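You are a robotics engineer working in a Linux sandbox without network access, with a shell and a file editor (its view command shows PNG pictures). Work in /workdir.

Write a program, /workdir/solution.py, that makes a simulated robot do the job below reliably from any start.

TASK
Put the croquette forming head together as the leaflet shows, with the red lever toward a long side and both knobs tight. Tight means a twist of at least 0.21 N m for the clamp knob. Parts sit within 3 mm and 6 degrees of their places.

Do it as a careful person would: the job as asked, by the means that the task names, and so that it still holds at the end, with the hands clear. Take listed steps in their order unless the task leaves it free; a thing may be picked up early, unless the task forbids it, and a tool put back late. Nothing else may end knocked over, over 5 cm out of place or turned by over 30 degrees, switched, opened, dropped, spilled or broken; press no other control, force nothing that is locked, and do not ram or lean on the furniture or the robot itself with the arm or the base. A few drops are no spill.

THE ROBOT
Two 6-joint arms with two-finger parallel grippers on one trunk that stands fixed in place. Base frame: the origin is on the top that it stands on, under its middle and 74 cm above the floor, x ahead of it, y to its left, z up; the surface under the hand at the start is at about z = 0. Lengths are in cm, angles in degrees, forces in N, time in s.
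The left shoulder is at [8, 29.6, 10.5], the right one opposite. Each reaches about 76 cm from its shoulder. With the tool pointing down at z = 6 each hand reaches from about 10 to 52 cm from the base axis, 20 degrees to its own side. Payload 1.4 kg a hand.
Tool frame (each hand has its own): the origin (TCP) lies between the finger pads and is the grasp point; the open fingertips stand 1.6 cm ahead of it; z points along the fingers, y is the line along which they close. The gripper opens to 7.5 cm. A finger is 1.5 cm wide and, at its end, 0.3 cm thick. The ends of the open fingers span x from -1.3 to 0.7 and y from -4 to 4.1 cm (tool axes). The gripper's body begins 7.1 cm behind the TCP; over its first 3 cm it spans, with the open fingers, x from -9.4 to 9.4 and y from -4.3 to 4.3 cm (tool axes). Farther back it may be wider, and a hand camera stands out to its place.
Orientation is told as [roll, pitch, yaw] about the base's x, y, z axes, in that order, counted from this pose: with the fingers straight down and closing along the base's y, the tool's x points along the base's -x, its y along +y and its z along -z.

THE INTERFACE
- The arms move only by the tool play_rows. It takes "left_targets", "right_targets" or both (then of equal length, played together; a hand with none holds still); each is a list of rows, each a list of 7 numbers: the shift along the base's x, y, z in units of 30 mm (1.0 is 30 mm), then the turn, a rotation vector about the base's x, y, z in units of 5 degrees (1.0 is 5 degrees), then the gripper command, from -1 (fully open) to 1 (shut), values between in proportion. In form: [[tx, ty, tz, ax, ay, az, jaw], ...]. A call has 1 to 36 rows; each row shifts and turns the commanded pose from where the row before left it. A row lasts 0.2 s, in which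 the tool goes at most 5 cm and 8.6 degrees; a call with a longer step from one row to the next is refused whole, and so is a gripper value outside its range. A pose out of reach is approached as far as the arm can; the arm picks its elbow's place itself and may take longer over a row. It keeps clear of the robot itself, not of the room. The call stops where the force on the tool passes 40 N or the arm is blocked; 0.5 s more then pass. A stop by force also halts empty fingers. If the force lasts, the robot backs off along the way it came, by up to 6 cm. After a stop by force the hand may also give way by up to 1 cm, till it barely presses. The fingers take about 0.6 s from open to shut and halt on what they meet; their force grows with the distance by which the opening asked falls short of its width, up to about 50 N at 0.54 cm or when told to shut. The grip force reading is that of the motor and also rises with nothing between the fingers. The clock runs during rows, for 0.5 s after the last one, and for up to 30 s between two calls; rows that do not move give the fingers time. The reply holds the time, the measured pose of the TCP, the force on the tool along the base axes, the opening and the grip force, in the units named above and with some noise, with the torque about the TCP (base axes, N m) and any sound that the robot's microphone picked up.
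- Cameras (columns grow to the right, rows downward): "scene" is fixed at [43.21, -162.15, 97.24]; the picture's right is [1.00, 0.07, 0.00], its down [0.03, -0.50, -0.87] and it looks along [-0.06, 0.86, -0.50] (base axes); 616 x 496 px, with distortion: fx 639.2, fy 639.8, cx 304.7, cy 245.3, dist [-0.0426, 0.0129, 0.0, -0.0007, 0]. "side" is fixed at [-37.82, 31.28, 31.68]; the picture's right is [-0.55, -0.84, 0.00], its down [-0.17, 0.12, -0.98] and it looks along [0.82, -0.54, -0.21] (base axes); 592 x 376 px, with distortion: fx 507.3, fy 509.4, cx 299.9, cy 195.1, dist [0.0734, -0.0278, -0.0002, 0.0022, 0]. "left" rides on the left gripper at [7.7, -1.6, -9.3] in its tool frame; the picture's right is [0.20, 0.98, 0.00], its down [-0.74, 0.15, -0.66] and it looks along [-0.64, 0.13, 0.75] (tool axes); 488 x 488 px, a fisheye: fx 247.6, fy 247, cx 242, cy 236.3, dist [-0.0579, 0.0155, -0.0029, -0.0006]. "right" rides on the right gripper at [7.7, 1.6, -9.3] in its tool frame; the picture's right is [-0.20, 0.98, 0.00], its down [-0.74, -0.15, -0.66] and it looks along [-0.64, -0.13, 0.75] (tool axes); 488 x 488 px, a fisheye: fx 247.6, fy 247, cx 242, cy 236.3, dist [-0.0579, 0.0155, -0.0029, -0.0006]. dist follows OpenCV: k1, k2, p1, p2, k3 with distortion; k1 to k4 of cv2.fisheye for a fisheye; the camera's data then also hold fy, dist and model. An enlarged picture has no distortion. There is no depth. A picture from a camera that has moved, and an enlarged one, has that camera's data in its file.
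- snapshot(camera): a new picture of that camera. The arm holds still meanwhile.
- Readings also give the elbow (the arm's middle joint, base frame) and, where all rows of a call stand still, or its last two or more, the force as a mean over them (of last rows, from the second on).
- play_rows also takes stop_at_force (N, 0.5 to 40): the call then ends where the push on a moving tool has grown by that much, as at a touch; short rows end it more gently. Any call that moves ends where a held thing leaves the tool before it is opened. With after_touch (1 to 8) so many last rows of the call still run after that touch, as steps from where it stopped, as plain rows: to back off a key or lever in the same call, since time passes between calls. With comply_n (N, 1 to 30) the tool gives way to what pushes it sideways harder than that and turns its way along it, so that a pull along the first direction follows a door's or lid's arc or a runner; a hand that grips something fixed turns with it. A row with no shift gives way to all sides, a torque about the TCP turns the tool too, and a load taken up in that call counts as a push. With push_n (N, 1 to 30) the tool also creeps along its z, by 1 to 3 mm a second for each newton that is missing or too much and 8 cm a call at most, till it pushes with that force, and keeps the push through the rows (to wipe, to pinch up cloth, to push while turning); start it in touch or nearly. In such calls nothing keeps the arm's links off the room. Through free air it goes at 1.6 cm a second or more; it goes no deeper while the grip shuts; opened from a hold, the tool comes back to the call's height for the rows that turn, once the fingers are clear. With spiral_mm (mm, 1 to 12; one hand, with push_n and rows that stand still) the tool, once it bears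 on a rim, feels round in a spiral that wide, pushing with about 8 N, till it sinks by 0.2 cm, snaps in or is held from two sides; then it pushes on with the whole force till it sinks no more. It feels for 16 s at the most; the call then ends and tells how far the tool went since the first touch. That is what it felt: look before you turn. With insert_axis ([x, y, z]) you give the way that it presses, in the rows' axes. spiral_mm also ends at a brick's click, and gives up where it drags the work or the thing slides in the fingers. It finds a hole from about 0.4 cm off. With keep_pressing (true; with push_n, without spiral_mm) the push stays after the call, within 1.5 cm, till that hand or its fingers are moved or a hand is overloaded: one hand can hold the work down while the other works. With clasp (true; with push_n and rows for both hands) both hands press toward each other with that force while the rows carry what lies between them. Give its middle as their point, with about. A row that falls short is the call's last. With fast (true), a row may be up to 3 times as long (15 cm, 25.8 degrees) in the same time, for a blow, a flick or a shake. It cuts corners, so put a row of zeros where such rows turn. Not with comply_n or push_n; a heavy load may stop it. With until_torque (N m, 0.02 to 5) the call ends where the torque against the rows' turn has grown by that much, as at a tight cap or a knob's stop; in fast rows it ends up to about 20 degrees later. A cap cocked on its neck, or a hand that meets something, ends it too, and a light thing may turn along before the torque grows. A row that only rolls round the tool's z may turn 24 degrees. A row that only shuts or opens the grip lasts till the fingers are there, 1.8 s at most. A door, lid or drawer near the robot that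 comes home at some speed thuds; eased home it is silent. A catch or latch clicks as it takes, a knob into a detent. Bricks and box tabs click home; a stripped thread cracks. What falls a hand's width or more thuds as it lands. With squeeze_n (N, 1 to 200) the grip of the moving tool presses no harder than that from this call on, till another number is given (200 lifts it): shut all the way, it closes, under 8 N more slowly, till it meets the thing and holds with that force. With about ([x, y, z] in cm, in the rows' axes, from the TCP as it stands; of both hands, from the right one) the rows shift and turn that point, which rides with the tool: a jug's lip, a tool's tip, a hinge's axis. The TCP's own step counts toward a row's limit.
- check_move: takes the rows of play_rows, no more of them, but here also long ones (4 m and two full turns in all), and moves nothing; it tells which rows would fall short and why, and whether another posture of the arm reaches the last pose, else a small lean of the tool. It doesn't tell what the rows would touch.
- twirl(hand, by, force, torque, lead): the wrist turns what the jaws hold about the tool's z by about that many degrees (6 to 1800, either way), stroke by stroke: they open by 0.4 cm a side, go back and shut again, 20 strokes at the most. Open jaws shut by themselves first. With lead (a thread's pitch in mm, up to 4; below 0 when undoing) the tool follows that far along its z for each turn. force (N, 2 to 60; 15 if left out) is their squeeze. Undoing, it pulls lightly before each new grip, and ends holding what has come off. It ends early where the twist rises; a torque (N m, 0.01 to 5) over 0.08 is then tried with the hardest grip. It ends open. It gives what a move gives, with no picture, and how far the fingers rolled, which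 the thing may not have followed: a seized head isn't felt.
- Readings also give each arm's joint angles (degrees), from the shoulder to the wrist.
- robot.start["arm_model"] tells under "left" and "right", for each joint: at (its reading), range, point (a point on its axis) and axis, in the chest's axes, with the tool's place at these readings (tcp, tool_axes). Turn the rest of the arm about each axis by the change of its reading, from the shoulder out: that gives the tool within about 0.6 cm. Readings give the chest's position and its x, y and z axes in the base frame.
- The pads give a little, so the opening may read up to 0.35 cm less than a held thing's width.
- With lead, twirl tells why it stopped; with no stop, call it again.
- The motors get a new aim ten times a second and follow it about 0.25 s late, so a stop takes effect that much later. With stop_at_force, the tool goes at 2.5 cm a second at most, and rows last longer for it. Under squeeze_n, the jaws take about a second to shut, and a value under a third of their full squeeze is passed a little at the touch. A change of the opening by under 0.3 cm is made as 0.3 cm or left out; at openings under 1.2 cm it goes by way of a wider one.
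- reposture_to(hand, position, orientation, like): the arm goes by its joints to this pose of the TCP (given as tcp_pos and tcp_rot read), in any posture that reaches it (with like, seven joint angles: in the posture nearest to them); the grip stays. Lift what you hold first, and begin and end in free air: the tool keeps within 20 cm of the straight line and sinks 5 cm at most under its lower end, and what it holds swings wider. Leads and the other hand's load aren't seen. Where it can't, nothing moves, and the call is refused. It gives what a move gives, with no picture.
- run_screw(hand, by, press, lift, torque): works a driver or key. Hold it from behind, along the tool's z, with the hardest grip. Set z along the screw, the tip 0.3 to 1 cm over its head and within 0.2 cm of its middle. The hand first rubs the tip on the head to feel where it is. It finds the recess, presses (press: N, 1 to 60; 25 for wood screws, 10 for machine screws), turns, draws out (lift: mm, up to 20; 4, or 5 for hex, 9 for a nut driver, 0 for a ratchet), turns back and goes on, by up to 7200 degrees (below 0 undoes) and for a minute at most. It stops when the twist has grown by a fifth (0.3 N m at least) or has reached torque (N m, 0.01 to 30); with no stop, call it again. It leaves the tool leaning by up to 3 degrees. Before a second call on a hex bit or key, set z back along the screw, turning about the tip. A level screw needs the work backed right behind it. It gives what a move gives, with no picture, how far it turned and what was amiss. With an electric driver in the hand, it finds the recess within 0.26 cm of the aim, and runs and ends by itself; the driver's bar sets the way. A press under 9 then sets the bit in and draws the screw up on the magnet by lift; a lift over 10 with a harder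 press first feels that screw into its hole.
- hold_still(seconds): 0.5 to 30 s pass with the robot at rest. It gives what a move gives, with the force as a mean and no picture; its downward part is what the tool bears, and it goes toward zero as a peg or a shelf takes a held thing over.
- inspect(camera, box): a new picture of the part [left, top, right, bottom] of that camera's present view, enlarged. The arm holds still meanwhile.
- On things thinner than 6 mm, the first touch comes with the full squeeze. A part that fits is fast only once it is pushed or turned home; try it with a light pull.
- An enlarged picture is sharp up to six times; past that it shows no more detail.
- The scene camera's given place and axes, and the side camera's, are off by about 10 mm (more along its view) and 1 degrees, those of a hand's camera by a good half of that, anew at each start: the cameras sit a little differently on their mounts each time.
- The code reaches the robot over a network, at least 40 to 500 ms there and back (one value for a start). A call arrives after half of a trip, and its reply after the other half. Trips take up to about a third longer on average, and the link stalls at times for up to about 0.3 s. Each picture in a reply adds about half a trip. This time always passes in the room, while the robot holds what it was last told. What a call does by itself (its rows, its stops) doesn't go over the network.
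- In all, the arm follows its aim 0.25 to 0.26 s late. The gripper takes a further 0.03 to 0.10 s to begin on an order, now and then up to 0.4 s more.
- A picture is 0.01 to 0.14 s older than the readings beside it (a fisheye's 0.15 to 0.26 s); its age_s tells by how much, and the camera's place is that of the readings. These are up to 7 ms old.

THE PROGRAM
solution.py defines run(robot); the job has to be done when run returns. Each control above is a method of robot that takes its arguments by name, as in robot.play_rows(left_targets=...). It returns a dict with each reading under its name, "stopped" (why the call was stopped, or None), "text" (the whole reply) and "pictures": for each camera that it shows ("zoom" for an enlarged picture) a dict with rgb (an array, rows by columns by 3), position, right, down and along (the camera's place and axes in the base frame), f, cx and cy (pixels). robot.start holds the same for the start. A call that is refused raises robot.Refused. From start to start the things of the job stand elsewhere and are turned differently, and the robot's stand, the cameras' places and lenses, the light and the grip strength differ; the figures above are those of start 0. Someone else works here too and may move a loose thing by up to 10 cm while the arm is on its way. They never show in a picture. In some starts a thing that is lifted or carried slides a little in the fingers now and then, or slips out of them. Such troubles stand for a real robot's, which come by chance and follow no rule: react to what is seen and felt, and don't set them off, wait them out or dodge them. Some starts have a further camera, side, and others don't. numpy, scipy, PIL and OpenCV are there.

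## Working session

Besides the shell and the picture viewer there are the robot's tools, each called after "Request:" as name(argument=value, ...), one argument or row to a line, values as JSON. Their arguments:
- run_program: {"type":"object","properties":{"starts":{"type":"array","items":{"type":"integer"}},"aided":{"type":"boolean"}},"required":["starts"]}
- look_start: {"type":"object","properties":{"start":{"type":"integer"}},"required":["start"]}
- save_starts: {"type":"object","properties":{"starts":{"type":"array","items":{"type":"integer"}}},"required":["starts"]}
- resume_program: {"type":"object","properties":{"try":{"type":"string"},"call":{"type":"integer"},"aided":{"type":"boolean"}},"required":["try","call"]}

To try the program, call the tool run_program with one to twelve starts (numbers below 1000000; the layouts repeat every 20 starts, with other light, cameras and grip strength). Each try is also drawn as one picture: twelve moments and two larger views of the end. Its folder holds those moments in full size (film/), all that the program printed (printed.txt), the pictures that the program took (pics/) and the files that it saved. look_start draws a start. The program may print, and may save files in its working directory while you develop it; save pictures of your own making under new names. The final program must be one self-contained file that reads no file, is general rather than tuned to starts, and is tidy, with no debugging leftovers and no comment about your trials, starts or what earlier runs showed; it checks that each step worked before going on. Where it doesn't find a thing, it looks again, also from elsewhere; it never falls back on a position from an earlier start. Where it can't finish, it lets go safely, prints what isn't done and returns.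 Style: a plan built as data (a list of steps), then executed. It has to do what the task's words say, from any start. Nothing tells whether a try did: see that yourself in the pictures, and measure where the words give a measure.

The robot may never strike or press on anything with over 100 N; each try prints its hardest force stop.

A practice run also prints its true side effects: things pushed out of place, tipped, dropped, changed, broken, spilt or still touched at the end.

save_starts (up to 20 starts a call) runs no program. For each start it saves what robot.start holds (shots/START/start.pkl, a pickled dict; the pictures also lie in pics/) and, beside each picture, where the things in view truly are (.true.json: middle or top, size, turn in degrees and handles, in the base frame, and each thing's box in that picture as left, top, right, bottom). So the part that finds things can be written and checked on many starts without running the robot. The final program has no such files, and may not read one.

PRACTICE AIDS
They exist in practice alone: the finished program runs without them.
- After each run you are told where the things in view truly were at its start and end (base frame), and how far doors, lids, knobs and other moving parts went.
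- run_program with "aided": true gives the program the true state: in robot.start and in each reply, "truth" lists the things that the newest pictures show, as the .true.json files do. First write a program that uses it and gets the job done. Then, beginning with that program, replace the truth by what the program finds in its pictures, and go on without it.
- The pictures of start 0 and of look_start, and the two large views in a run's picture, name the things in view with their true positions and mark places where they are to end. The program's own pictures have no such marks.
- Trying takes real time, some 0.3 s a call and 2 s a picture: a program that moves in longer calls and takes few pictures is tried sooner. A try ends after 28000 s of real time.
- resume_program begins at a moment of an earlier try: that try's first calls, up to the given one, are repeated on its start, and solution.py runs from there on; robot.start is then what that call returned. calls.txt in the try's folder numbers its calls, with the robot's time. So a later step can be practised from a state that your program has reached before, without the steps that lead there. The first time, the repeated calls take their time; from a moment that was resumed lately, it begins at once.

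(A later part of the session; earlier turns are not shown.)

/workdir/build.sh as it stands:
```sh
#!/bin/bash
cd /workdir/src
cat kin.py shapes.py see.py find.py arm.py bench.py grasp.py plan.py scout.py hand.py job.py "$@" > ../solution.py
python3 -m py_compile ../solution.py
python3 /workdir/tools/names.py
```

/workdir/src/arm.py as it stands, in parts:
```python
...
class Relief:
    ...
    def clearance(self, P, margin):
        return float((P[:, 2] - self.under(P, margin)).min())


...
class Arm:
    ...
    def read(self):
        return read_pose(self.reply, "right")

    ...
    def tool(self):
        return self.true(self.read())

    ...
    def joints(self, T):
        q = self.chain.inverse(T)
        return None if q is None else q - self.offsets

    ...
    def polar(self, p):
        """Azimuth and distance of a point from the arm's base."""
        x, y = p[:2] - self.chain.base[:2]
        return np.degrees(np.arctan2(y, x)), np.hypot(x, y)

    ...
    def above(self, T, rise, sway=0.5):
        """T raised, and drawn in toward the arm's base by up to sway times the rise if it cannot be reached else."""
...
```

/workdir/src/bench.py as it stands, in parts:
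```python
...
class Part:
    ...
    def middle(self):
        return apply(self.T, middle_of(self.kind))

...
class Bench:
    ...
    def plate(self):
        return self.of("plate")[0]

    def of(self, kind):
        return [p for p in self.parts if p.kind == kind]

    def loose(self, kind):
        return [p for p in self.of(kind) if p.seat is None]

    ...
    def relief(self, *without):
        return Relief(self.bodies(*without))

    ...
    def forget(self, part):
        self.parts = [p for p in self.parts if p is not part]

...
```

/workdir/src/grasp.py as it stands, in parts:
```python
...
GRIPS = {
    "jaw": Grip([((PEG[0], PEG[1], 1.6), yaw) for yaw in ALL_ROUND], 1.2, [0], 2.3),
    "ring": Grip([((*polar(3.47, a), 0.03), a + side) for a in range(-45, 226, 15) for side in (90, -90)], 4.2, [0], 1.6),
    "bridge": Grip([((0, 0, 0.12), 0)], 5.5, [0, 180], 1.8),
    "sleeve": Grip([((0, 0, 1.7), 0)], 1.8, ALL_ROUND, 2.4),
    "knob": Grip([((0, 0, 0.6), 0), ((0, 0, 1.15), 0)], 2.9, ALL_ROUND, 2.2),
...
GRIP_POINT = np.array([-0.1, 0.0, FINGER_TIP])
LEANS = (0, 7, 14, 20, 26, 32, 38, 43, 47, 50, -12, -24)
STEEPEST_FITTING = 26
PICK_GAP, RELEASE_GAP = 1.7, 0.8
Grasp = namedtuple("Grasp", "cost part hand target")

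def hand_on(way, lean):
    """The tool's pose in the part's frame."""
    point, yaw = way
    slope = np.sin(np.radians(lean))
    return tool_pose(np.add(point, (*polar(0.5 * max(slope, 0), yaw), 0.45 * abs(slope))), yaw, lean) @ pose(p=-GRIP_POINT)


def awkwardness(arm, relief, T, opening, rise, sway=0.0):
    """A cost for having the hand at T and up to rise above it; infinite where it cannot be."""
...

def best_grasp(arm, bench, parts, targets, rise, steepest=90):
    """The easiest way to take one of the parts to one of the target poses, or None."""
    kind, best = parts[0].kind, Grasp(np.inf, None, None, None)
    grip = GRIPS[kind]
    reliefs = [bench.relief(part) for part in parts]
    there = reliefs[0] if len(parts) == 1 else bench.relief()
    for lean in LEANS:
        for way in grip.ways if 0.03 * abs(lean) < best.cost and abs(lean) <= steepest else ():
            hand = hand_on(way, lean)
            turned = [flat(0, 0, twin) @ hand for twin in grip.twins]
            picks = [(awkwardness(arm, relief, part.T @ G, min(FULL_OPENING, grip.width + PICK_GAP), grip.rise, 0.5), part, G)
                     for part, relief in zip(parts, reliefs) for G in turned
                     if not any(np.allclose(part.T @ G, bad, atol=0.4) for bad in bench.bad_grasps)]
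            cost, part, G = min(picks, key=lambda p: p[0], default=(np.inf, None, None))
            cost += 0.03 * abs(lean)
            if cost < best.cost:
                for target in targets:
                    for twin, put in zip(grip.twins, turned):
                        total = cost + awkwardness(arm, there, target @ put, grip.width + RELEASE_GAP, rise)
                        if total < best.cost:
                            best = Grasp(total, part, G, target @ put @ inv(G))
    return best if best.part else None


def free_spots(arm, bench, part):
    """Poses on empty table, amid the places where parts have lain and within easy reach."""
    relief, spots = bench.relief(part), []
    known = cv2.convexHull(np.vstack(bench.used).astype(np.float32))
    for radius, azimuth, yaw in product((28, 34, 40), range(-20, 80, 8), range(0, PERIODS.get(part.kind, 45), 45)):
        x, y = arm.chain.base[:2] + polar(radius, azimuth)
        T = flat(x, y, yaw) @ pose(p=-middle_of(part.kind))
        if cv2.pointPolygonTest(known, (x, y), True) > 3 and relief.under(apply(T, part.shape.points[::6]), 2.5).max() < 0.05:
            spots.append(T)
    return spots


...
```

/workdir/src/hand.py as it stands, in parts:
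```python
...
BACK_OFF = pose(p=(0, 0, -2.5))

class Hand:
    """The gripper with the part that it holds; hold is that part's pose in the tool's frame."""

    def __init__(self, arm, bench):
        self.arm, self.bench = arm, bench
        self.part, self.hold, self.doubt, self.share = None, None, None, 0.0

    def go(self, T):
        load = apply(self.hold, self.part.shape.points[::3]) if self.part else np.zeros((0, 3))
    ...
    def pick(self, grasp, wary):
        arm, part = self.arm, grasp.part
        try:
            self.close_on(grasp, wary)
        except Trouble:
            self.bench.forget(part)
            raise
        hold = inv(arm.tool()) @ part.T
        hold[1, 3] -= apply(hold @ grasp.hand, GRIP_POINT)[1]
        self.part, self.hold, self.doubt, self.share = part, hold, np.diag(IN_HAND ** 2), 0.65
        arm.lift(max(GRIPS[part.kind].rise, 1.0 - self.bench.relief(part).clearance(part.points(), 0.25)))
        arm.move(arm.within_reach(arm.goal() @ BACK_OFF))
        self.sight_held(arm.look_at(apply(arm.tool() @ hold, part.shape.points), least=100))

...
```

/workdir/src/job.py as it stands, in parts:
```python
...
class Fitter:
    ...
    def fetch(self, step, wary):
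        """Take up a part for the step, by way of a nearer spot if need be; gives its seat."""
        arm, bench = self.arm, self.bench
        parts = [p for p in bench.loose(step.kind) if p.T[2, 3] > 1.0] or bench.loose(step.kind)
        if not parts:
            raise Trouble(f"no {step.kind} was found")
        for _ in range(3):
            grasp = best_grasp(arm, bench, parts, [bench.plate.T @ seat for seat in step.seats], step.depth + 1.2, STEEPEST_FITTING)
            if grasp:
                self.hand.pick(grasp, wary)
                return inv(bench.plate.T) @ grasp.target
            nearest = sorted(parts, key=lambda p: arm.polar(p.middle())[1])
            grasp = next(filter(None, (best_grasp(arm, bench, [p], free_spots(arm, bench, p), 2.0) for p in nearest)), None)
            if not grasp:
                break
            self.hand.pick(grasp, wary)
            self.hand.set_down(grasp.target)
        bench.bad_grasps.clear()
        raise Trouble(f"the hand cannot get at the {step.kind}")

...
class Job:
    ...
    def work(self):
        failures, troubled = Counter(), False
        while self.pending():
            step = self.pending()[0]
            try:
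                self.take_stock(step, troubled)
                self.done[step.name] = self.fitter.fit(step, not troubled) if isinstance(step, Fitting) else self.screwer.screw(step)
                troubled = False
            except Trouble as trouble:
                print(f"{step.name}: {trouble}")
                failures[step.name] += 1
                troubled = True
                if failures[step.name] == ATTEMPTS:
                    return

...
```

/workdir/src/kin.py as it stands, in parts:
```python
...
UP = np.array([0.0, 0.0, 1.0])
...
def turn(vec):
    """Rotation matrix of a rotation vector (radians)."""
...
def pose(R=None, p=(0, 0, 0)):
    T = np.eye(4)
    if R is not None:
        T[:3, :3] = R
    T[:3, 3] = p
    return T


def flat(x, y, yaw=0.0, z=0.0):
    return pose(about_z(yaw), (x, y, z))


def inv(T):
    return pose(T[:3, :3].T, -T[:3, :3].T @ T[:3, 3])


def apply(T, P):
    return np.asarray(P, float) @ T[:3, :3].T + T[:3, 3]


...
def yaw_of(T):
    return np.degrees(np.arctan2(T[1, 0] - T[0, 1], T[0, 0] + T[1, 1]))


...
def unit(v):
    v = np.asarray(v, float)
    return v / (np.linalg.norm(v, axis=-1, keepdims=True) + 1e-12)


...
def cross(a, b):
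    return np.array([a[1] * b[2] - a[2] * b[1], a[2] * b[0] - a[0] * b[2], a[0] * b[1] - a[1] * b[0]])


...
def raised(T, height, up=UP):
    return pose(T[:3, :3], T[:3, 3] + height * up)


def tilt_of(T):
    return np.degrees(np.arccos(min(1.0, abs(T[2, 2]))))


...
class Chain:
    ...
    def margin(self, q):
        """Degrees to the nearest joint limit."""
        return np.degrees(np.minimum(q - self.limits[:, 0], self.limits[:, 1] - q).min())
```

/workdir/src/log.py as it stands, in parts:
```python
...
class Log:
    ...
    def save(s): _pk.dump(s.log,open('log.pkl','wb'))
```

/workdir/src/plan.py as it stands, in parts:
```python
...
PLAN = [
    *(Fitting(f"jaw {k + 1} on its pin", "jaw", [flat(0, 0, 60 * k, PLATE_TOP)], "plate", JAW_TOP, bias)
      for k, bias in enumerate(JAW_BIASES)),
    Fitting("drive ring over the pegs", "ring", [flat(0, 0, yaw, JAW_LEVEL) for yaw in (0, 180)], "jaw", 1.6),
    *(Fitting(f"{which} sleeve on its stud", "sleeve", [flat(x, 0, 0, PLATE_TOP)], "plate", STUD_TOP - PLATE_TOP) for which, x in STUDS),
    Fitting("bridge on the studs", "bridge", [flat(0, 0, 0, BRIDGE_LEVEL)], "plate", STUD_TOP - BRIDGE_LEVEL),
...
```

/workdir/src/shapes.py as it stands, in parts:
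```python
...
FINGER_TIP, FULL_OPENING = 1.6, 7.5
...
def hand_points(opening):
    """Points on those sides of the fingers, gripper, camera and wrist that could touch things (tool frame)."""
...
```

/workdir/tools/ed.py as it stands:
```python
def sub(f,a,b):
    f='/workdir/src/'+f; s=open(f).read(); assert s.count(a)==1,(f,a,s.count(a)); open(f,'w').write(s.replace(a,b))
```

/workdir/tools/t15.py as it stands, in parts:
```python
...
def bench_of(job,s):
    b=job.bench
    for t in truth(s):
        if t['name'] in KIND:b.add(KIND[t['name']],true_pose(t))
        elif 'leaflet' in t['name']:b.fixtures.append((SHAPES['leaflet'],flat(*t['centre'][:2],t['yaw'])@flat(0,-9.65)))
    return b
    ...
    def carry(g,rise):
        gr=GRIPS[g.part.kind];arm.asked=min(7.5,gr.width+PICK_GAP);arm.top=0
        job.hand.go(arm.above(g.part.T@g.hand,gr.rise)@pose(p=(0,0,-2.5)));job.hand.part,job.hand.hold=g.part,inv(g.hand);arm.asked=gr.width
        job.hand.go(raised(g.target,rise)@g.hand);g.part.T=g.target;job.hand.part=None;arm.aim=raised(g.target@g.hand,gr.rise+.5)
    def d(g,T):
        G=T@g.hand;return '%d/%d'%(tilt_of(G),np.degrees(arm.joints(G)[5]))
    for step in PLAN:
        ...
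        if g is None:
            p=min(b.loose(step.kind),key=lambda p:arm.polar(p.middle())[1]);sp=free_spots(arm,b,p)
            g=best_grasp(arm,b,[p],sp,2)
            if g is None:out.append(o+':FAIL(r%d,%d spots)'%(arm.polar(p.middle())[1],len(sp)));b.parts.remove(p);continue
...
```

```bash
cd /workdir && cat > /tmp/k8.py <<'E'
import sys; sys.argv=sys.argv[:1]; __name__='x'
exec(open('/workdir/tools/t15.py').read())
job=Job(R);arm=job.arm;b=bench_of(job,8)
k=max(b.of('knob'),key=lambda p:arm.polar(p.middle())[1]);az,r=arm.polar(k.middle());print(az,r)
rel=b.relief(k)
for z in (0.8,1.0,1.15,1.3):
  for lean in (44,46,47,48,49,50,51,52):
    out=[]
    for da in (-15,-7,0,7,15):
        T=pose(p=k.T[:3,3])@hand_on(((0,0,z),az+da),lean);q=arm.joints(T)
        pts=hand_points(4.6);P=apply(T,pts)+(0.15-0.09*(np.linalg.norm(pts,axis=1)-3.5).clip(0))[:,None]*UP
        out.append('m%5.1f/%5.1f c%5.2f/%5.2f'%(arm.margin(T),arm.margin(arm.above(T,2.2)),rel.clearance(P,.25),apply(T,pts)[np.linalg.norm(pts,axis=1)>8,2].min()))
    print(z,lean,' | '.join(out))
E
python3 /tmp/k8.py
```

```text
8.600693657051183 68.87452359181876
0.8 44 m-90.0/-90.0 c-0.16/ 2.14 | m-90.0/-90.0 c-0.17/ 2.14 | m-90.0/-90.0 c-0.19/ 2.14 | m-90.0/-90.0 c-0.21/ 2.14 | m-90.0/-90.0 c-0.21/ 2.14
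0.8 46 m-90.0/-90.0 c-0.64/ 1.66 | m-90.0/-90.0 c-0.65/ 1.66 | m-90.0/-90.0 c-0.67/ 1.66 | m-90.0/-90.0 c-0.69/ 1.66 | m-90.0/-90.0 c-0.69/ 1.66
0.8 47 m-90.0/-90.0 c-0.88/ 1.42 | m-90.0/-90.0 c-0.89/ 1.42 | m-90.0/-90.0 c-0.91/ 1.42 | m-90.0/-90.0 c-0.93/ 1.42 | m-90.0/-90.0 c-0.93/ 1.42
0.8 48 m-90.0/-90.0 c-1.12/ 1.17 | m-90.0/-90.0 c-1.13/ 1.17 | m-90.0/-90.0 c-1.15/ 1.17 | m-90.0/-90.0 c-1.17/ 1.17 | m-90.0/-90.0 c-1.17/ 1.17
0.8 49 m-90.0/-90.0 c-1.36/ 0.93 | m-90.0/  7.0 c-1.37/ 0.93 | m-90.0/ 12.3 c-1.39/ 0.93 | m-90.0/  7.1 c-1.41/ 0.93 | m-90.0/-90.0 c-1.41/ 0.93
0.8 50 m-90.0/ 13.5 c-1.60/ 0.69 | m  9.2/ 14.0 c-1.61/ 0.69 | m 13.4/ 11.5 c-1.63/ 0.69 | m  9.2/ 14.1 c-1.65/ 0.69 | m-90.0/ 13.6 c-1.65/ 0.69
0.8 51 m-90.0/ 12.5 c-1.84/ 0.45 | m 18.8/ 13.2 c-1.85/ 0.45 | m 20.8/ 10.5 c-1.88/ 0.45 | m 18.8/ 13.3 c-1.89/ 0.45 | m-90.0/ 12.5 c-1.89/ 0.45
0.8 52 m 17.4/ 11.1 c-2.10/ 0.21 | m 24.3/ 17.2 c-2.12/ 0.21 | m 25.8/ 19.4 c-2.15/ 0.21 | m 24.3/ 17.2 c-2.15/ 0.21 | m 17.4/ 11.2 c-2.15/ 0.21
1.0 44 m-90.0/-90.0 c 0.04/ 2.34 | m-90.0/-90.0 c 0.03/ 2.34 | m-90.0/-90.0 c 0.01/ 2.34 | m-90.0/-90.0 c-0.01/ 2.34 | m-90.0/-90.0 c-0.01/ 2.34
1.0 46 m-90.0/-90.0 c-0.44/ 1.86 | m-90.0/-90.0 c-0.45/ 1.86 | m-90.0/-90.0 c-0.47/ 1.86 | m-90.0/-90.0 c-0.49/ 1.86 | m-90.0/-90.0 c-0.49/ 1.86
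1.0 47 m-90.0/-90.0 c-0.68/ 1.62 | m-90.0/-90.0 c-0.69/ 1.62 | m-90.0/-90.0 c-0.71/ 1.62 | m-90.0/-90.0 c-0.73/ 1.62 | m-90.0/-90.0 c-0.73/ 1.62
1.0 48 m-90.0/-90.0 c-0.92/ 1.37 | m-90.0/-90.0 c-0.93/ 1.37 | m-90.0/-90.0 c-0.95/ 1.37 | m-90.0/-90.0 c-0.97/ 1.37 | m-90.0/-90.0 c-0.97/ 1.37
1.0 49 m-90.0/-90.0 c-1.16/ 1.13 | m-90.0/ 13.4 c-1.17/ 1.13 | m-90.0/ 10.6 c-1.19/ 1.13 | m-90.0/ 13.4 c-1.21/ 1.13 | m-90.0/-90.0 c-1.21/ 1.13
1.0 50 m-90.0/ 12.1 c-1.40/ 0.89 | m  6.6/ 12.7 c-1.41/ 0.89 | m 12.2/  9.7 c-1.43/ 0.89 | m  6.8/ 12.8 c-1.45/ 0.89 | m-90.0/ 12.2 c-1.45/ 0.89
1.0 51 m-90.0/ 10.9 c-1.64/ 0.65 | m 18.1/ 11.8 c-1.65/ 0.65 | m 20.2/  8.4 c-1.68/ 0.65 | m 18.1/ 11.9 c-1.69/ 0.65 | m-90.0/ 11.0 c-1.69/ 0.65
1.0 52 m 16.6/  9.2 c-1.90/ 0.41 | m 23.8/ 16.2 c-1.92/ 0.41 | m 25.4/ 18.7 c-1.95/ 0.41 | m 23.8/ 16.3 c-1.95/ 0.41 | m 16.7/  9.3 c-1.95/ 0.41
1.15 44 m-90.0/-90.0 c 0.19/ 2.49 | m-90.0/-90.0 c 0.18/ 2.49 | m-90.0/-90.0 c 0.16/ 2.49 | m-90.0/-90.0 c 0.14/ 2.49 | m-90.0/-90.0 c 0.14/ 2.49
1.15 46 m-90.0/-90.0 c-0.29/ 2.01 | m-90.0/-90.0 c-0.30/ 2.01 | m-90.0/-90.0 c-0.32/ 2.01 | m-90.0/-90.0 c-0.34/ 2.01 | m-90.0/-90.0 c-0.34/ 2.01
1.15 47 m-90.0/-90.0 c-0.53/ 1.77 | m-90.0/-90.0 c-0.54/ 1.77 | m-90.0/-90.0 c-0.56/ 1.77 | m-90.0/-90.0 c-0.58/ 1.77 | m-90.0/-90.0 c-0.58/ 1.77
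1.15 48 m-90.0/-90.0 c-0.77/ 1.52 | m-90.0/-90.0 c-0.78/ 1.52 | m-90.0/-90.0 c-0.80/ 1.52 | m-90.0/-90.0 c-0.82/ 1.52 | m-90.0/-90.0 c-0.82/ 1.52
1.15 49 m-90.0/-90.0 c-1.01/ 1.28 | m-90.0/ 12.3 c-1.02/ 1.28 | m-90.0/  9.0 c-1.04/ 1.28 | m-90.0/ 12.4 c-1.06/ 1.28 | m-90.0/-90.0 c-1.06/ 1.28
1.15 50 m-90.0/ 10.9 c-1.25/ 1.04 | m-90.0/ 11.6 c-1.26/ 1.04 | m 11.2/  7.8 c-1.28/ 1.04 | m-90.0/ 11.6 c-1.30/ 1.04 | m-90.0/ 11.0 c-1.30/ 1.04
1.15 51 m-90.0/  9.4 c-1.49/ 0.80 | m 17.5/ 10.6 c-1.50/ 0.80 | m 19.7/ 14.3 c-1.53/ 0.80 | m 17.6/ 10.6 c-1.54/ 0.80 | m-90.0/  9.6 c-1.54/ 0.80
1.15 52 m 16.0/  7.1 c-1.75/ 0.56 | m 23.4/ 15.5 c-1.77/ 0.56 | m 25.0/ 18.0 c-1.80/ 0.56 | m 23.4/ 15.5 c-1.80/ 0.56 | m 16.1/  7.3 c-1.80/ 0.56
1.3 44 m-90.0/-90.0 c 0.34/ 2.64 | m-90.0/-90.0 c 0.33/ 2.64 | m-90.0/-90.0 c 0.31/ 2.64 | m-90.0/-90.0 c 0.29/ 2.64 | m-90.0/-90.0 c 0.29/ 2.64
1.3 46 m-90.0/-90.0 c-0.14/ 2.16 | m-90.0/-90.0 c-0.15/ 2.16 | m-90.0/-90.0 c-0.17/ 2.16 | m-90.0/-90.0 c-0.19/ 2.16 | m-90.0/-90.0 c-0.19/ 2.16
1.3 47 m-90.0/-90.0 c-0.38/ 1.92 | m-90.0/-90.0 c-0.39/ 1.92 | m-90.0/-90.0 c-0.41/ 1.92 | m-90.0/-90.0 c-0.43/ 1.92 | m-90.0/-90.0 c-0.43/ 1.92
1.3 48 m-90.0/-90.0 c-0.62/ 1.67 | m-90.0/-90.0 c-0.63/ 1.67 | m-90.0/-90.0 c-0.65/ 1.67 | m-90.0/-90.0 c-0.67/ 1.67 | m-90.0/-90.0 c-0.67/ 1.67
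1.3 49 m-90.0/-90.0 c-0.86/ 1.43 | m-90.0/ 11.1 c-0.87/ 1.43 | m-90.0/  6.6 c-0.89/ 1.43 | m-90.0/ 11.1 c-0.91/ 1.43 | m-90.0/-90.0 c-0.91/ 1.43
1.3 50 m-90.0/  9.3 c-1.10/ 1.19 | m-90.0/ 10.2 c-1.11/ 1.19 | m 10.1/ 14.0 c-1.13/ 1.19 | m-90.0/ 10.3 c-1.15/ 1.19 | m-90.0/  9.5 c-1.15/ 1.19
1.3 51 m-90.0/  7.4 c-1.34/ 0.95 | m 17.0/  9.0 c-1.35/ 0.95 | m 19.2/ 13.4 c-1.38/ 0.95 | m 17.0/  9.1 c-1.39/ 0.95 | m-90.0/  7.6 c-1.39/ 0.95
1.3 52 m 15.4/ 13.8 c-1.60/ 0.71 | m 23.0/ 14.7 c-1.62/ 0.71 | m 24.6/ 17.4 c-1.65/ 0.71 | m 23.0/ 14.7 c-1.65/ 0.71 | m 15.4/ 13.9 c-1.65/ 0.71
```

```bash
cd /workdir && cat >> /tmp/k8.py <<'E'
img=np.clip(rel.heights*30+40,0,255).astype(np.uint8);img=cv2.cvtColor(cv2.resize(img,None,fx=4,fy=4,interpolation=cv2.INTER_NEAREST),cv2.COLOR_GRAY2RGB)
px=lambda p:tuple(int(v) for v in ((p[:2]-rel.CORNER)/rel.CELL+.5)*4)
T=pose(p=k.T[:3,3])@hand_on(((0,0,1.15),az),50);P=apply(T,hand_points(4.6))
for p in P:
    if p[2]<4: cv2.circle(img,px(p),2,(255,0,0) if p[2]<2.4 else (0,200,0),-1)
cv2.circle(img,px(k.middle()),23,(0,0,255),2);cv2.circle(img,px(arm.chain.base),5,(255,255,0),-1)
Image.fromarray(img[::-1][500:1800,500:1900]).resize((900,836)).save('/tmp/a.png')
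print(arm.chain.limits*57.3, arm.chain.points)
for s in range(20):
    job=Job(R);b=bench_of(job,s);print(s,[(p.kind,round(arm.polar(p.middle())[1],1)) for p in sorted(b.parts,key=lambda p:-arm.polar(p.middle())[1])[:3]])
E
python3 /tmp/k8.py | tail -33
```

```text
1.3 51 m-90.0/  7.4 c-1.34/ 0.95 | m 17.0/  9.0 c-1.35/ 0.95 | m 19.2/ 13.4 c-1.38/ 0.95 | m 17.0/  9.1 c-1.39/ 0.95 | m-90.0/  7.6 c-1.39/ 0.95
1.3 52 m 15.4/ 13.8 c-1.60/ 0.71 | m 23.0/ 14.7 c-1.62/ 0.71 | m 24.6/ 17.4 c-1.65/ 0.71 | m 23.0/ 14.7 c-1.65/ 0.71 | m 15.4/ 13.9 c-1.65/ 0.71
[[-148.011  173.013]
 [ -88.006  118.009]
 [  10.001  175.013]
 [ -88.006   88.006]
 [   2.     178.013]
 [-118.009  118.009]] [[  6.   -30.     6.42]
 [  8.   -29.99  10.51]
 [ 19.84 -29.91  34.11]
 [ 45.02 -29.76  35.67]
 [ 48.7  -29.74  28.13]
 [ 44.63 -29.75  24.74]]
0 [('tube', np.float64(60.0)), ('nozzle', np.float64(58.7)), ('sleeve', np.float64(49.5))]
1 [('nozzle', np.float64(61.2)), ('ring', np.float64(49.1)), ('sleeve', np.float64(47.7))]
2 [('nozzle', np.float64(63.9)), ('ring', np.float64(52.0)), ('knob', np.float64(51.9))]
3 [('knob', np.float64(56.0)), ('sleeve', np.float64(54.4)), ('knob', np.float64(53.0))]
4 [('nozzle', np.float64(55.6)), ('ring', np.float64(54.9)), ('tube', np.float64(51.3))]
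5 [('tube', np.float64(55.6)), ('sleeve', np.float64(55.2)), ('nozzle', np.float64(54.8))]
6 [('knob', np.float64(60.3)), ('ring', np.float64(51.0)), ('tube', np.float64(50.9))]
7 [('nozzle', np.float64(61.8)), ('ring', np.float64(59.2)), ('jaw', np.float64(57.9))]
8 [('knob', np.float64(68.9)), ('ring', np.float64(55.4)), ('jaw', np.float64(49.2))]
9 [('nozzle', np.float64(58.1)), ('knob', np.float64(53.3)), ('tube', np.float64(52.3))]
10 [('ring', np.float64(54.2)), ('knob', np.float64(53.0)), ('knob', np.float64(52.4))]
11 [('knob', np.float64(56.4)), ('jaw', np.float64(52.7)), ('ring', np.float64(49.1))]
12 [('nozzle', np.float64(60.1)), ('knob', np.float64(52.8)), ('knob', np.float64(46.8))]
13 [('ring', np.float64(55.4)), ('knob', np.float64(52.8)), ('jaw', np.float64(51.5))]
14 [('nozzle', np.float64(59.7)), ('knob', np.float64(52.7)), ('tube', np.float64(52.6))]
15 [('sleeve', np.float64(62.6)), ('ring', np.float64(51.2)), ('sleeve', np.float64(48.8))]
16 [('sleeve', np.float64(64.1)), ('nozzle', np.float64(58.2)), ('jaw', np.float64(53.5))]
17 [('ring', np.float64(58.8)), ('knob', np.float64(54.3)), ('nozzle', np.float64(47.9))]
18 [('tube', np.float64(63.7)), ('nozzle', np.float64(56.7)), ('ring', np.float64(53.4))]
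19 [('nozzle', np.float64(59.0)), ('jaw', np.float64(52.7)), ('jaw', np.float64(51.9))]
```

View /tmp/a.png

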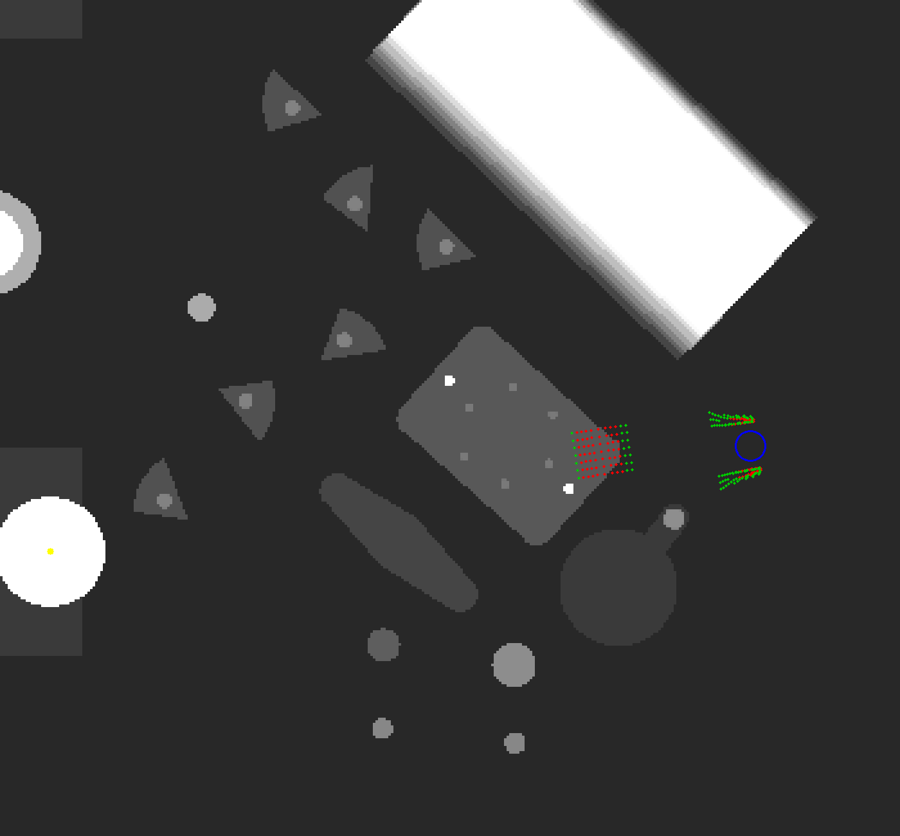

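```bash
cd /workdir && cat > /tmp/k8.py <<'E'
import sys; sys.argv=sys.argv[:1]; __name__='x'
exec(open('/workdir/tools/t15.py').read())
job=Job(R);arm=job.arm;b=bench_of(job,8)
k=max(b.of('knob'),key=lambda p:arm.polar(p.middle())[1]);az,r=arm.polar(k.middle());print(az,r)
rel0=b.relief(k)
for step in PLAN[:10]:
    p=b.loose(step.kind)[0];p.seat=step.seats[0];p.T=b.plate.T@p.seat
rel1=b.relief(k)
pts=hand_points(4.2);far=np.linalg.norm(pts,axis=1)>6
for name,rel in (('start',rel0),('late',rel1)):
  for roll in (0,10,-10,15,-15,20,-20,25,-25,30,-30):
    best=(-9,)
    for z in (1.0,1.2):
      for lean in range(36,58):
        for da in range(-50,51,3):
            c=np.array([0,0,z+.3]);T=pose(p=k.T[:3,3])@flat(0,0,az+da)@pose(turn([np.radians(roll),0,0]),c)@pose(p=-c)@hand_on(((0,0,z),0),lean)
            if arm.margin(T)<3: continue
            P=apply(T,pts);cl=rel.clearance(P[far],.75)
            if cl>best[0]:best=(round(cl,2),z,lean,da,round(rel.clearance(P[~far],.25),2),np.degrees(arm.joints(T)).round())
    print(name,roll,best)
E
python3 /tmp/k8.py
```

```text
8.600693657051183 68.87452359181876
start 0 (-0.11, 1.2, 55, -26, 1.08, array([ 14.,  75.,  23.,  32., 115.,  19.]))
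start 10 (1.0, 1.2, 50, -26, 0.68, array([ 11.,  76.,  18.,  37., 105.,  26.]))
start -10 (0.11, 1.2, 51, 28, 0.68, array([  6.,  73.,  24.,  33.,  72., -27.]))
start 15 (1.42, 1.2, 48, -29, 0.49, array([ 10.,  75.,  20.,  37., 103.,  31.]))
start -15 (0.59, 1.2, 48, 28, 0.49, array([  7.,  74.,  22.,  36.,  78., -30.]))
start 20 (2.04, 1.2, 45, -29, 0.3, array([ 8., 76., 17., 39., 97., 34.]))
start -20 (0.95, 1.2, 45, 28, 0.3, array([  9.,  76.,  18.,  38.,  83., -33.]))
start 25 (2.62, 1.2, 42, -41, 0.13, array([  9.,  76.,  18.,  40., 102.,  46.]))
start -25 (1.27, 1.2, 42, 31, 0.13, array([ 10.,  75.,  19.,  38.,  87., -38.]))
start 30 (3.14, 1.2, 37, -47, -0.03, array([ 8., 76., 18., 41., 99., 53.]))
start -30 (1.73, 1.2, 38, 37, -0.03, array([ 11.,  74.,  21.,  37.,  88., -45.]))
late 0 (-0.11, 1.2, 55, -26, 1.08, array([ 14.,  75.,  23.,  32., 115.,  19.]))
late 10 (1.0, 1.2, 50, -26, 0.68, array([ 11.,  76.,  18.,  37., 105.,  26.]))
late -10 (0.2, 1.2, 51, 28, 0.68, array([  6.,  73.,  24.,  33.,  72., -27.]))
late 15 (1.42, 1.2, 48, -29, 0.49, array([ 10.,  75.,  20.,  37., 103.,  31.]))
late -15 (0.59, 1.2, 48, 28, 0.49, array([  7.,  74.,  22.,  36.,  78., -30.]))
late 20 (2.04, 1.2, 45, -29, 0.3, array([ 8., 76., 17., 39., 97., 34.]))
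late -20 (0.95, 1.2, 45, 28, 0.3, array([  9.,  76.,  18.,  38.,  83., -33.]))
late 25 (2.62, 1.2, 42, -41, 0.13, array([  9.,  76.,  18.,  40., 102.,  46.]))
late -25 (1.27, 1.2, 42, 31, 0.13, array([ 10.,  75.,  19.,  38.,  87., -38.]))
late 30 (3.14, 1.2, 37, -47, -0.03, array([ 8., 76., 18., 41., 99., 53.]))
late -30 (1.94, 1.2, 37, 43, -0.03, array([ 10.,  76.,  17.,  41.,  84., -49.]))
```

```bash
cd /workdir && python3 - <<'E'
exec(open('/workdir/tools/ed.py').read())
s=open('/workdir/src/grasp.py').read()
a=s.index('def best_grasp'); b=s.index('def free_spots')
s=s[:a]+'''def rolled(hand, roll):
    """The hand tipped sideways about its fingertips."""
    tips = pose(p=apply(hand, GRIP_POINT))
    return tips @ pose(turn(np.radians(roll) * unit(cross(hand[:3, 1], UP)))) @ inv(tips) @ hand


def best_grasp(arm, bench, parts, targets, rise, steepest=90, roll=0):
    """The easiest way to take one of the parts to one of the target poses, or None."""
    grip, best = GRIPS[parts[0].kind], Grasp(np.inf, None, None, None)
    reliefs, opening = [bench.relief(part) for part in parts], min(FULL_OPENING, grip.width + PICK_GAP)
    there = reliefs[0] if len(parts) == 1 else bench.relief()
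    for lean in LEANS:
        for way in grip.ways if 0.03 * abs(lean) < best.cost and abs(lean) <= steepest else ():
            turned = [flat(0, 0, twin) @ hand_on(way, lean) for twin in grip.twins]
            picks = [(awkwardness(arm, relief, part.T @ rolled(G, roll), opening, grip.rise, 0.5), part, G)
                     for part, relief in zip(parts, reliefs) for G in turned
                     if not any(np.allclose(part.T @ rolled(G, roll), bad, rtol=0, atol=BAD_GRASP) for bad in bench.bad_grasps)]
            cost, part, G = min(picks, key=lambda p: p[0], default=(np.inf, None, None))
            cost += 0.03 * abs(lean)
            for target, put in product(targets, turned) if cost < best.cost else ():
                total = cost + awkwardness(arm, there, target @ put, grip.width + RELEASE_GAP, rise)
                if total < best.cost:
                    best = Grasp(total, part, rolled(G, roll), target @ put @ inv(G))
    return best if best.part else None


def nearer_grasp(arm, bench, parts):
    """A way to move one of the parts to a free spot; the hand tips sideways only if it must."""
    for rolls in ((0,), (14, -14)):
        for part in sorted(parts, key=lambda p: arm.polar(p.middle())[1]):
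            spots = free_spots(arm, bench, part)
            grasps = list(filter(None, (best_grasp(arm, bench, [part], spots, 2.0, roll=roll) for roll in rolls)))
            if grasps:
                return min(grasps, key=lambda grasp: grasp.cost)
    return None


'''+s[b:]
s=s.replace('LEANS = (0, 7, 14, 20, 26, 32, 38, 43, 47, 50, -12, -24)','LEANS = (0, 7, 14, 20, 26, 32, 38, 42, 45, 47, 49, 51, -12, -24)')
s=s.replace('Grasp = namedtuple','BAD_GRASP = np.array([0.2, 0.2, 0.2, 0.8])\nGrasp = namedtuple')
open('/workdir/src/grasp.py','w').write(s)
sub('job.py','''            nearest = sorted(parts, key=lambda p: arm.polar(p.middle())[1])
            grasp = next(filter(None, (best_grasp(arm, bench, [p], free_spots(arm, bench, p), 2.0) for p in nearest)), None)
''','''            grasp = nearer_grasp(arm, bench, parts)
''')
sub('hand.py','''        except Trouble:
            self.bench.forget(part)
            raise
        hold = inv(arm.tool()) @ part.T
        hold[1, 3] -= apply(hold @ grasp.hand, GRIP_POINT)[1]
''','''        except Trouble as trouble:
            if not isinstance(trouble, Unreachable):
                self.bench.forget(part)
            raise
        hold = squared(inv(arm.tool()) @ part.T, apply(grasp.hand, GRIP_POINT))
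''')
sub('hand.py','''class Hand:''','''def squared(hold, point):
    """The hold once the fingers have centred the part's point between them and turned its sides flat to the pads."""
    R = turn(np.arcsin(hold[1, 2]) * unit(cross((0, 1, 0), hold[:3, 2]))) @ hold[:3, :3]
    return pose(R, apply(hold, point) * (1, 0, 1) - R @ point)


class Hand:''')
s=open('/workdir/tools/t15.py').read()
s=s.replace("p=min(b.loose(step.kind),key=lambda p:arm.polar(p.middle())[1]);sp=free_spots(arm,b,p)\n            g=best_grasp(arm,b,[p],sp,2)","p=min(b.loose(step.kind),key=lambda p:arm.polar(p.middle())[1]);sp=[]\n            g=nearer_grasp(arm,b,b.loose(step.kind));p=g.part if g else p")
s=s.replace("job.hand.part,job.hand.hold=g.part,inv(g.hand)","H=squared(inv(g.hand),apply(g.hand,GRIP_POINT));job.hand.part,job.hand.hold=g.part,H").replace("raised(g.target,rise)@g.hand","raised(g.target,rise)@inv(H)").replace("raised(g.target@g.hand,gr.rise+.5)","raised(g.target@inv(H),gr.rise+.5)").replace("arm.above(g.part.T@g.hand,gr.rise)@pose(p=(0,0,-2.5))","arm.above(g.part.T@g.hand,3.0)@BACK_OFF")
s=s.replace("return '%d/%d'%(tilt_of(G),np.degrees(arm.joints(G)[5]))","return '%d/%d/e%d/r%d'%(tilt_of(G),np.degrees(arm.joints(G)[5]),np.degrees(arm.joints(G)[2]),np.degrees(np.arcsin(G[2,1])))")
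open('/workdir/tools/t15.py','w').write(s)
E
./build.sh; python3 tools/t15.py
```

```text
0 4s 634 j j j j j j r s s b k (180/0) k (160/14) n[42/46/e42/r0 1.5] t[42/-38/e39/r0 1.4]^16
1 4s 635 j j j j j j r s s b k (180/0) k (180/7) n[38/-8/e47/r0 1.1] t^16
2 3s 649 j j j j j j r s s b k (180/0) k (180/0) n[42/0/e41/r0 1.3] t^16
3 3s 588 j j j j j j r s s b k (120/19) k (180/0) n t^16
4 3s 599 j j j j j j r s s b k (180/0) k (160/7) n t^16
5 3s 567 j j j j j j r s s b k (180/0) k (180/0) n t^16
6 3s 632 j j j j j j:19/-63/e48/r0 2.3 r s s b k (180/0) k[32/5/e34/r0 1.2] (180/7) n t^16
7 4s 671 j j j j j j[32/-11/e47/r0 1.0] r s s b:11/35/e93/r0 2.8 k (180/0) k (120/14) n[38/19/e34/r0 1.5] t^16
8 4s 577 j j j j j j:7/55/e147/r0 2.8 r s s b k (180/7) k:FAIL(r68,0 spots) n t^16
9 4s 584 j j j j j j r s s b k (180/0) k (180/7) n[38/-42/e44/r0 1.3] t^16
10 3s 561 j j j j j j r s s b k (180/0) k (180/0) n t^16
11 3s 580 j j j j j j r s s b k (180/0) k (180/7) n t^16
12 4s 614 j j j j j j r s s b k (180/0) k (180/7) n[38/-8/e54/r0 1.1] t:11/37/e107/r0 2.3^16
13 3s 595 j j j j j j r s s b k (180/0) k (180/0) n t^16
14 4s 609 j j j j j j r s s b k (180/0) k (180/0) n[32/-15/e33/r0 1.0] t^16
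15 4s 712 j j j j j j[11/28/e144/r0 0.7] r s s[38/3/e36/r0 1.1] b k (180/0) k (180/7) n t^16
16 4s 682 j j j j j j:25/46/e48/r0 2.0 r s s[45/-14/e45/r0 1.4] b k (180/0) k (180/0) n[32/-4/e50/r0 1.0] t^16
17 3s 656 j j j j j j r:25/-7/e26/r0 2.2 s s b:24/-106/e146/r0 4.5 k (180/0) k (180/0) n t^16
18 4s 647 j j j j j j r s s b:24/-107/e150/r0 3.6 k (180/0) k (180/0) n t[42/2/e38/r0 1.3]^16
19 3s 647 j j j j j j:0/-108/e36/r0 2.9 r s s b k (180/0) k (180/0) n[32/-6/e43/r0 1.0] t^16
```

```bash
cd /workdir && cat > /tmp/k8.py <<'E'
import sys; sys.argv=sys.argv[:1]; __name__='x'
exec(open('/workdir/tools/t15.py').read())
job=Job(R);arm=job.arm;b=bench_of(job,8)
k=max(b.of('knob'),key=lambda p:arm.polar(p.middle())[1]);az,r=arm.polar(k.middle());print(az,r,yaw_of(k.T))
for step in PLAN[:10]:
    p=b.loose(step.kind)[0];p.seat=step.seats[0];p.T=b.plate.T@p.seat
rel=b.relief(k)
pts=hand_points(4.6)
for roll in (14,-14):
  for lean in (47,48,49,50,51):
    out=[]
    for da in (-45,-38,-30,-23,-15,15,30):
        T=pose(p=k.T[:3,3])@rolled(hand_on(((0,0,1.15),az+da),lean),roll)
        P=apply(T,pts)+(0.15-0.09*(np.linalg.norm(pts,axis=1)-3.5).clip(0))[:,None]*UP
        out.append('m%5.1f c%5.2f %4.1f'%(arm.margin(T),rel.clearance(P,.25),awkwardness(arm,rel,T,4.6,2.2,.5)))
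    print(roll,lean,' | '.join(out))
print(len(free_spots(arm,b,k)), best_grasp(arm,b,[k],free_spots(arm,b,k),2.0,roll=14), best_grasp(arm,b,[k],free_spots(arm,b,k),2.0,roll=-14))
E
python3 /tmp/k8.py
```

```text
8.600693657051183 68.87452359181876 152.0
14 47 m-90.0 c-0.07  inf | m-90.0 c 0.58  inf | m-90.0 c 0.58  inf | m-90.0 c 0.49  inf | m-90.0 c-0.68  inf | m-90.0 c-3.20  inf | m-90.0 c 0.58  inf
14 48 m-90.0 c-0.30  inf | m-90.0 c 0.58  inf | m-90.0 c 0.58  inf | m 11.9 c 0.21  2.5 | m 12.8 c-0.92  inf | m-90.0 c-3.47  inf | m-90.0 c 0.58  inf
14 49 m-90.0 c-0.53  inf | m-90.0 c 0.45  inf | m 12.5 c 0.45  0.6 | m 19.3 c-0.07  inf | m 20.2 c-1.15  inf | m-90.0 c-3.74  inf | m-90.0 c 0.45  inf
14 50 m-90.0 c-0.77  inf | m-90.0 c 0.22  inf | m 19.1 c 0.22  0.5 | m 24.1 c-0.02  inf | m 25.1 c-1.38  inf | m-90.0 c-4.02  inf | m-90.0 c 0.22  inf
14 51 m-90.0 c-1.00  inf | m-90.0 c-0.02  inf | m 23.6 c-0.02  inf | m 28.0 c-0.31  inf | m 29.1 c-1.62  inf | m-90.0 c-4.29  inf | m-90.0 c-0.02  inf
-14 47 m-90.0 c-2.67  inf | m-90.0 c-1.58  inf | m-90.0 c 0.09  inf | m-90.0 c 0.09  inf | m-90.0 c-0.47  inf | m-90.0 c-4.68  inf | m-90.0 c 0.09  inf
-14 48 m-90.0 c-2.84  inf | m-90.0 c-1.73  inf | m-90.0 c-0.14  inf | m-90.0 c-0.14  inf | m-90.0 c-0.76  inf | m 12.8 c-4.95  inf | m-90.0 c-0.14  inf
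-14 49 m-90.0 c-3.48  inf | m-90.0 c-1.88  inf | m-90.0 c-0.37  inf | m-90.0 c-0.37  inf | m-90.0 c-1.01  inf | m 20.2 c-5.08  inf | m 12.6 c-0.37  inf
-14 50 m-90.0 c-3.65  inf | m-90.0 c-2.03  inf | m-90.0 c-0.61  inf | m-90.0 c-0.61  inf | m-90.0 c-1.26  inf | m 25.1 c-5.69  inf | m 19.2 c-0.61  inf
-14 51 m-90.0 c-3.81  inf | m-90.0 c-2.51  inf | m-90.0 c-0.84  inf | m-90.0 c-0.84  inf | m-90.0 c-1.50  inf | m 29.1 c-5.64  inf | m 23.7 c-0.84  inf
21 None None
```

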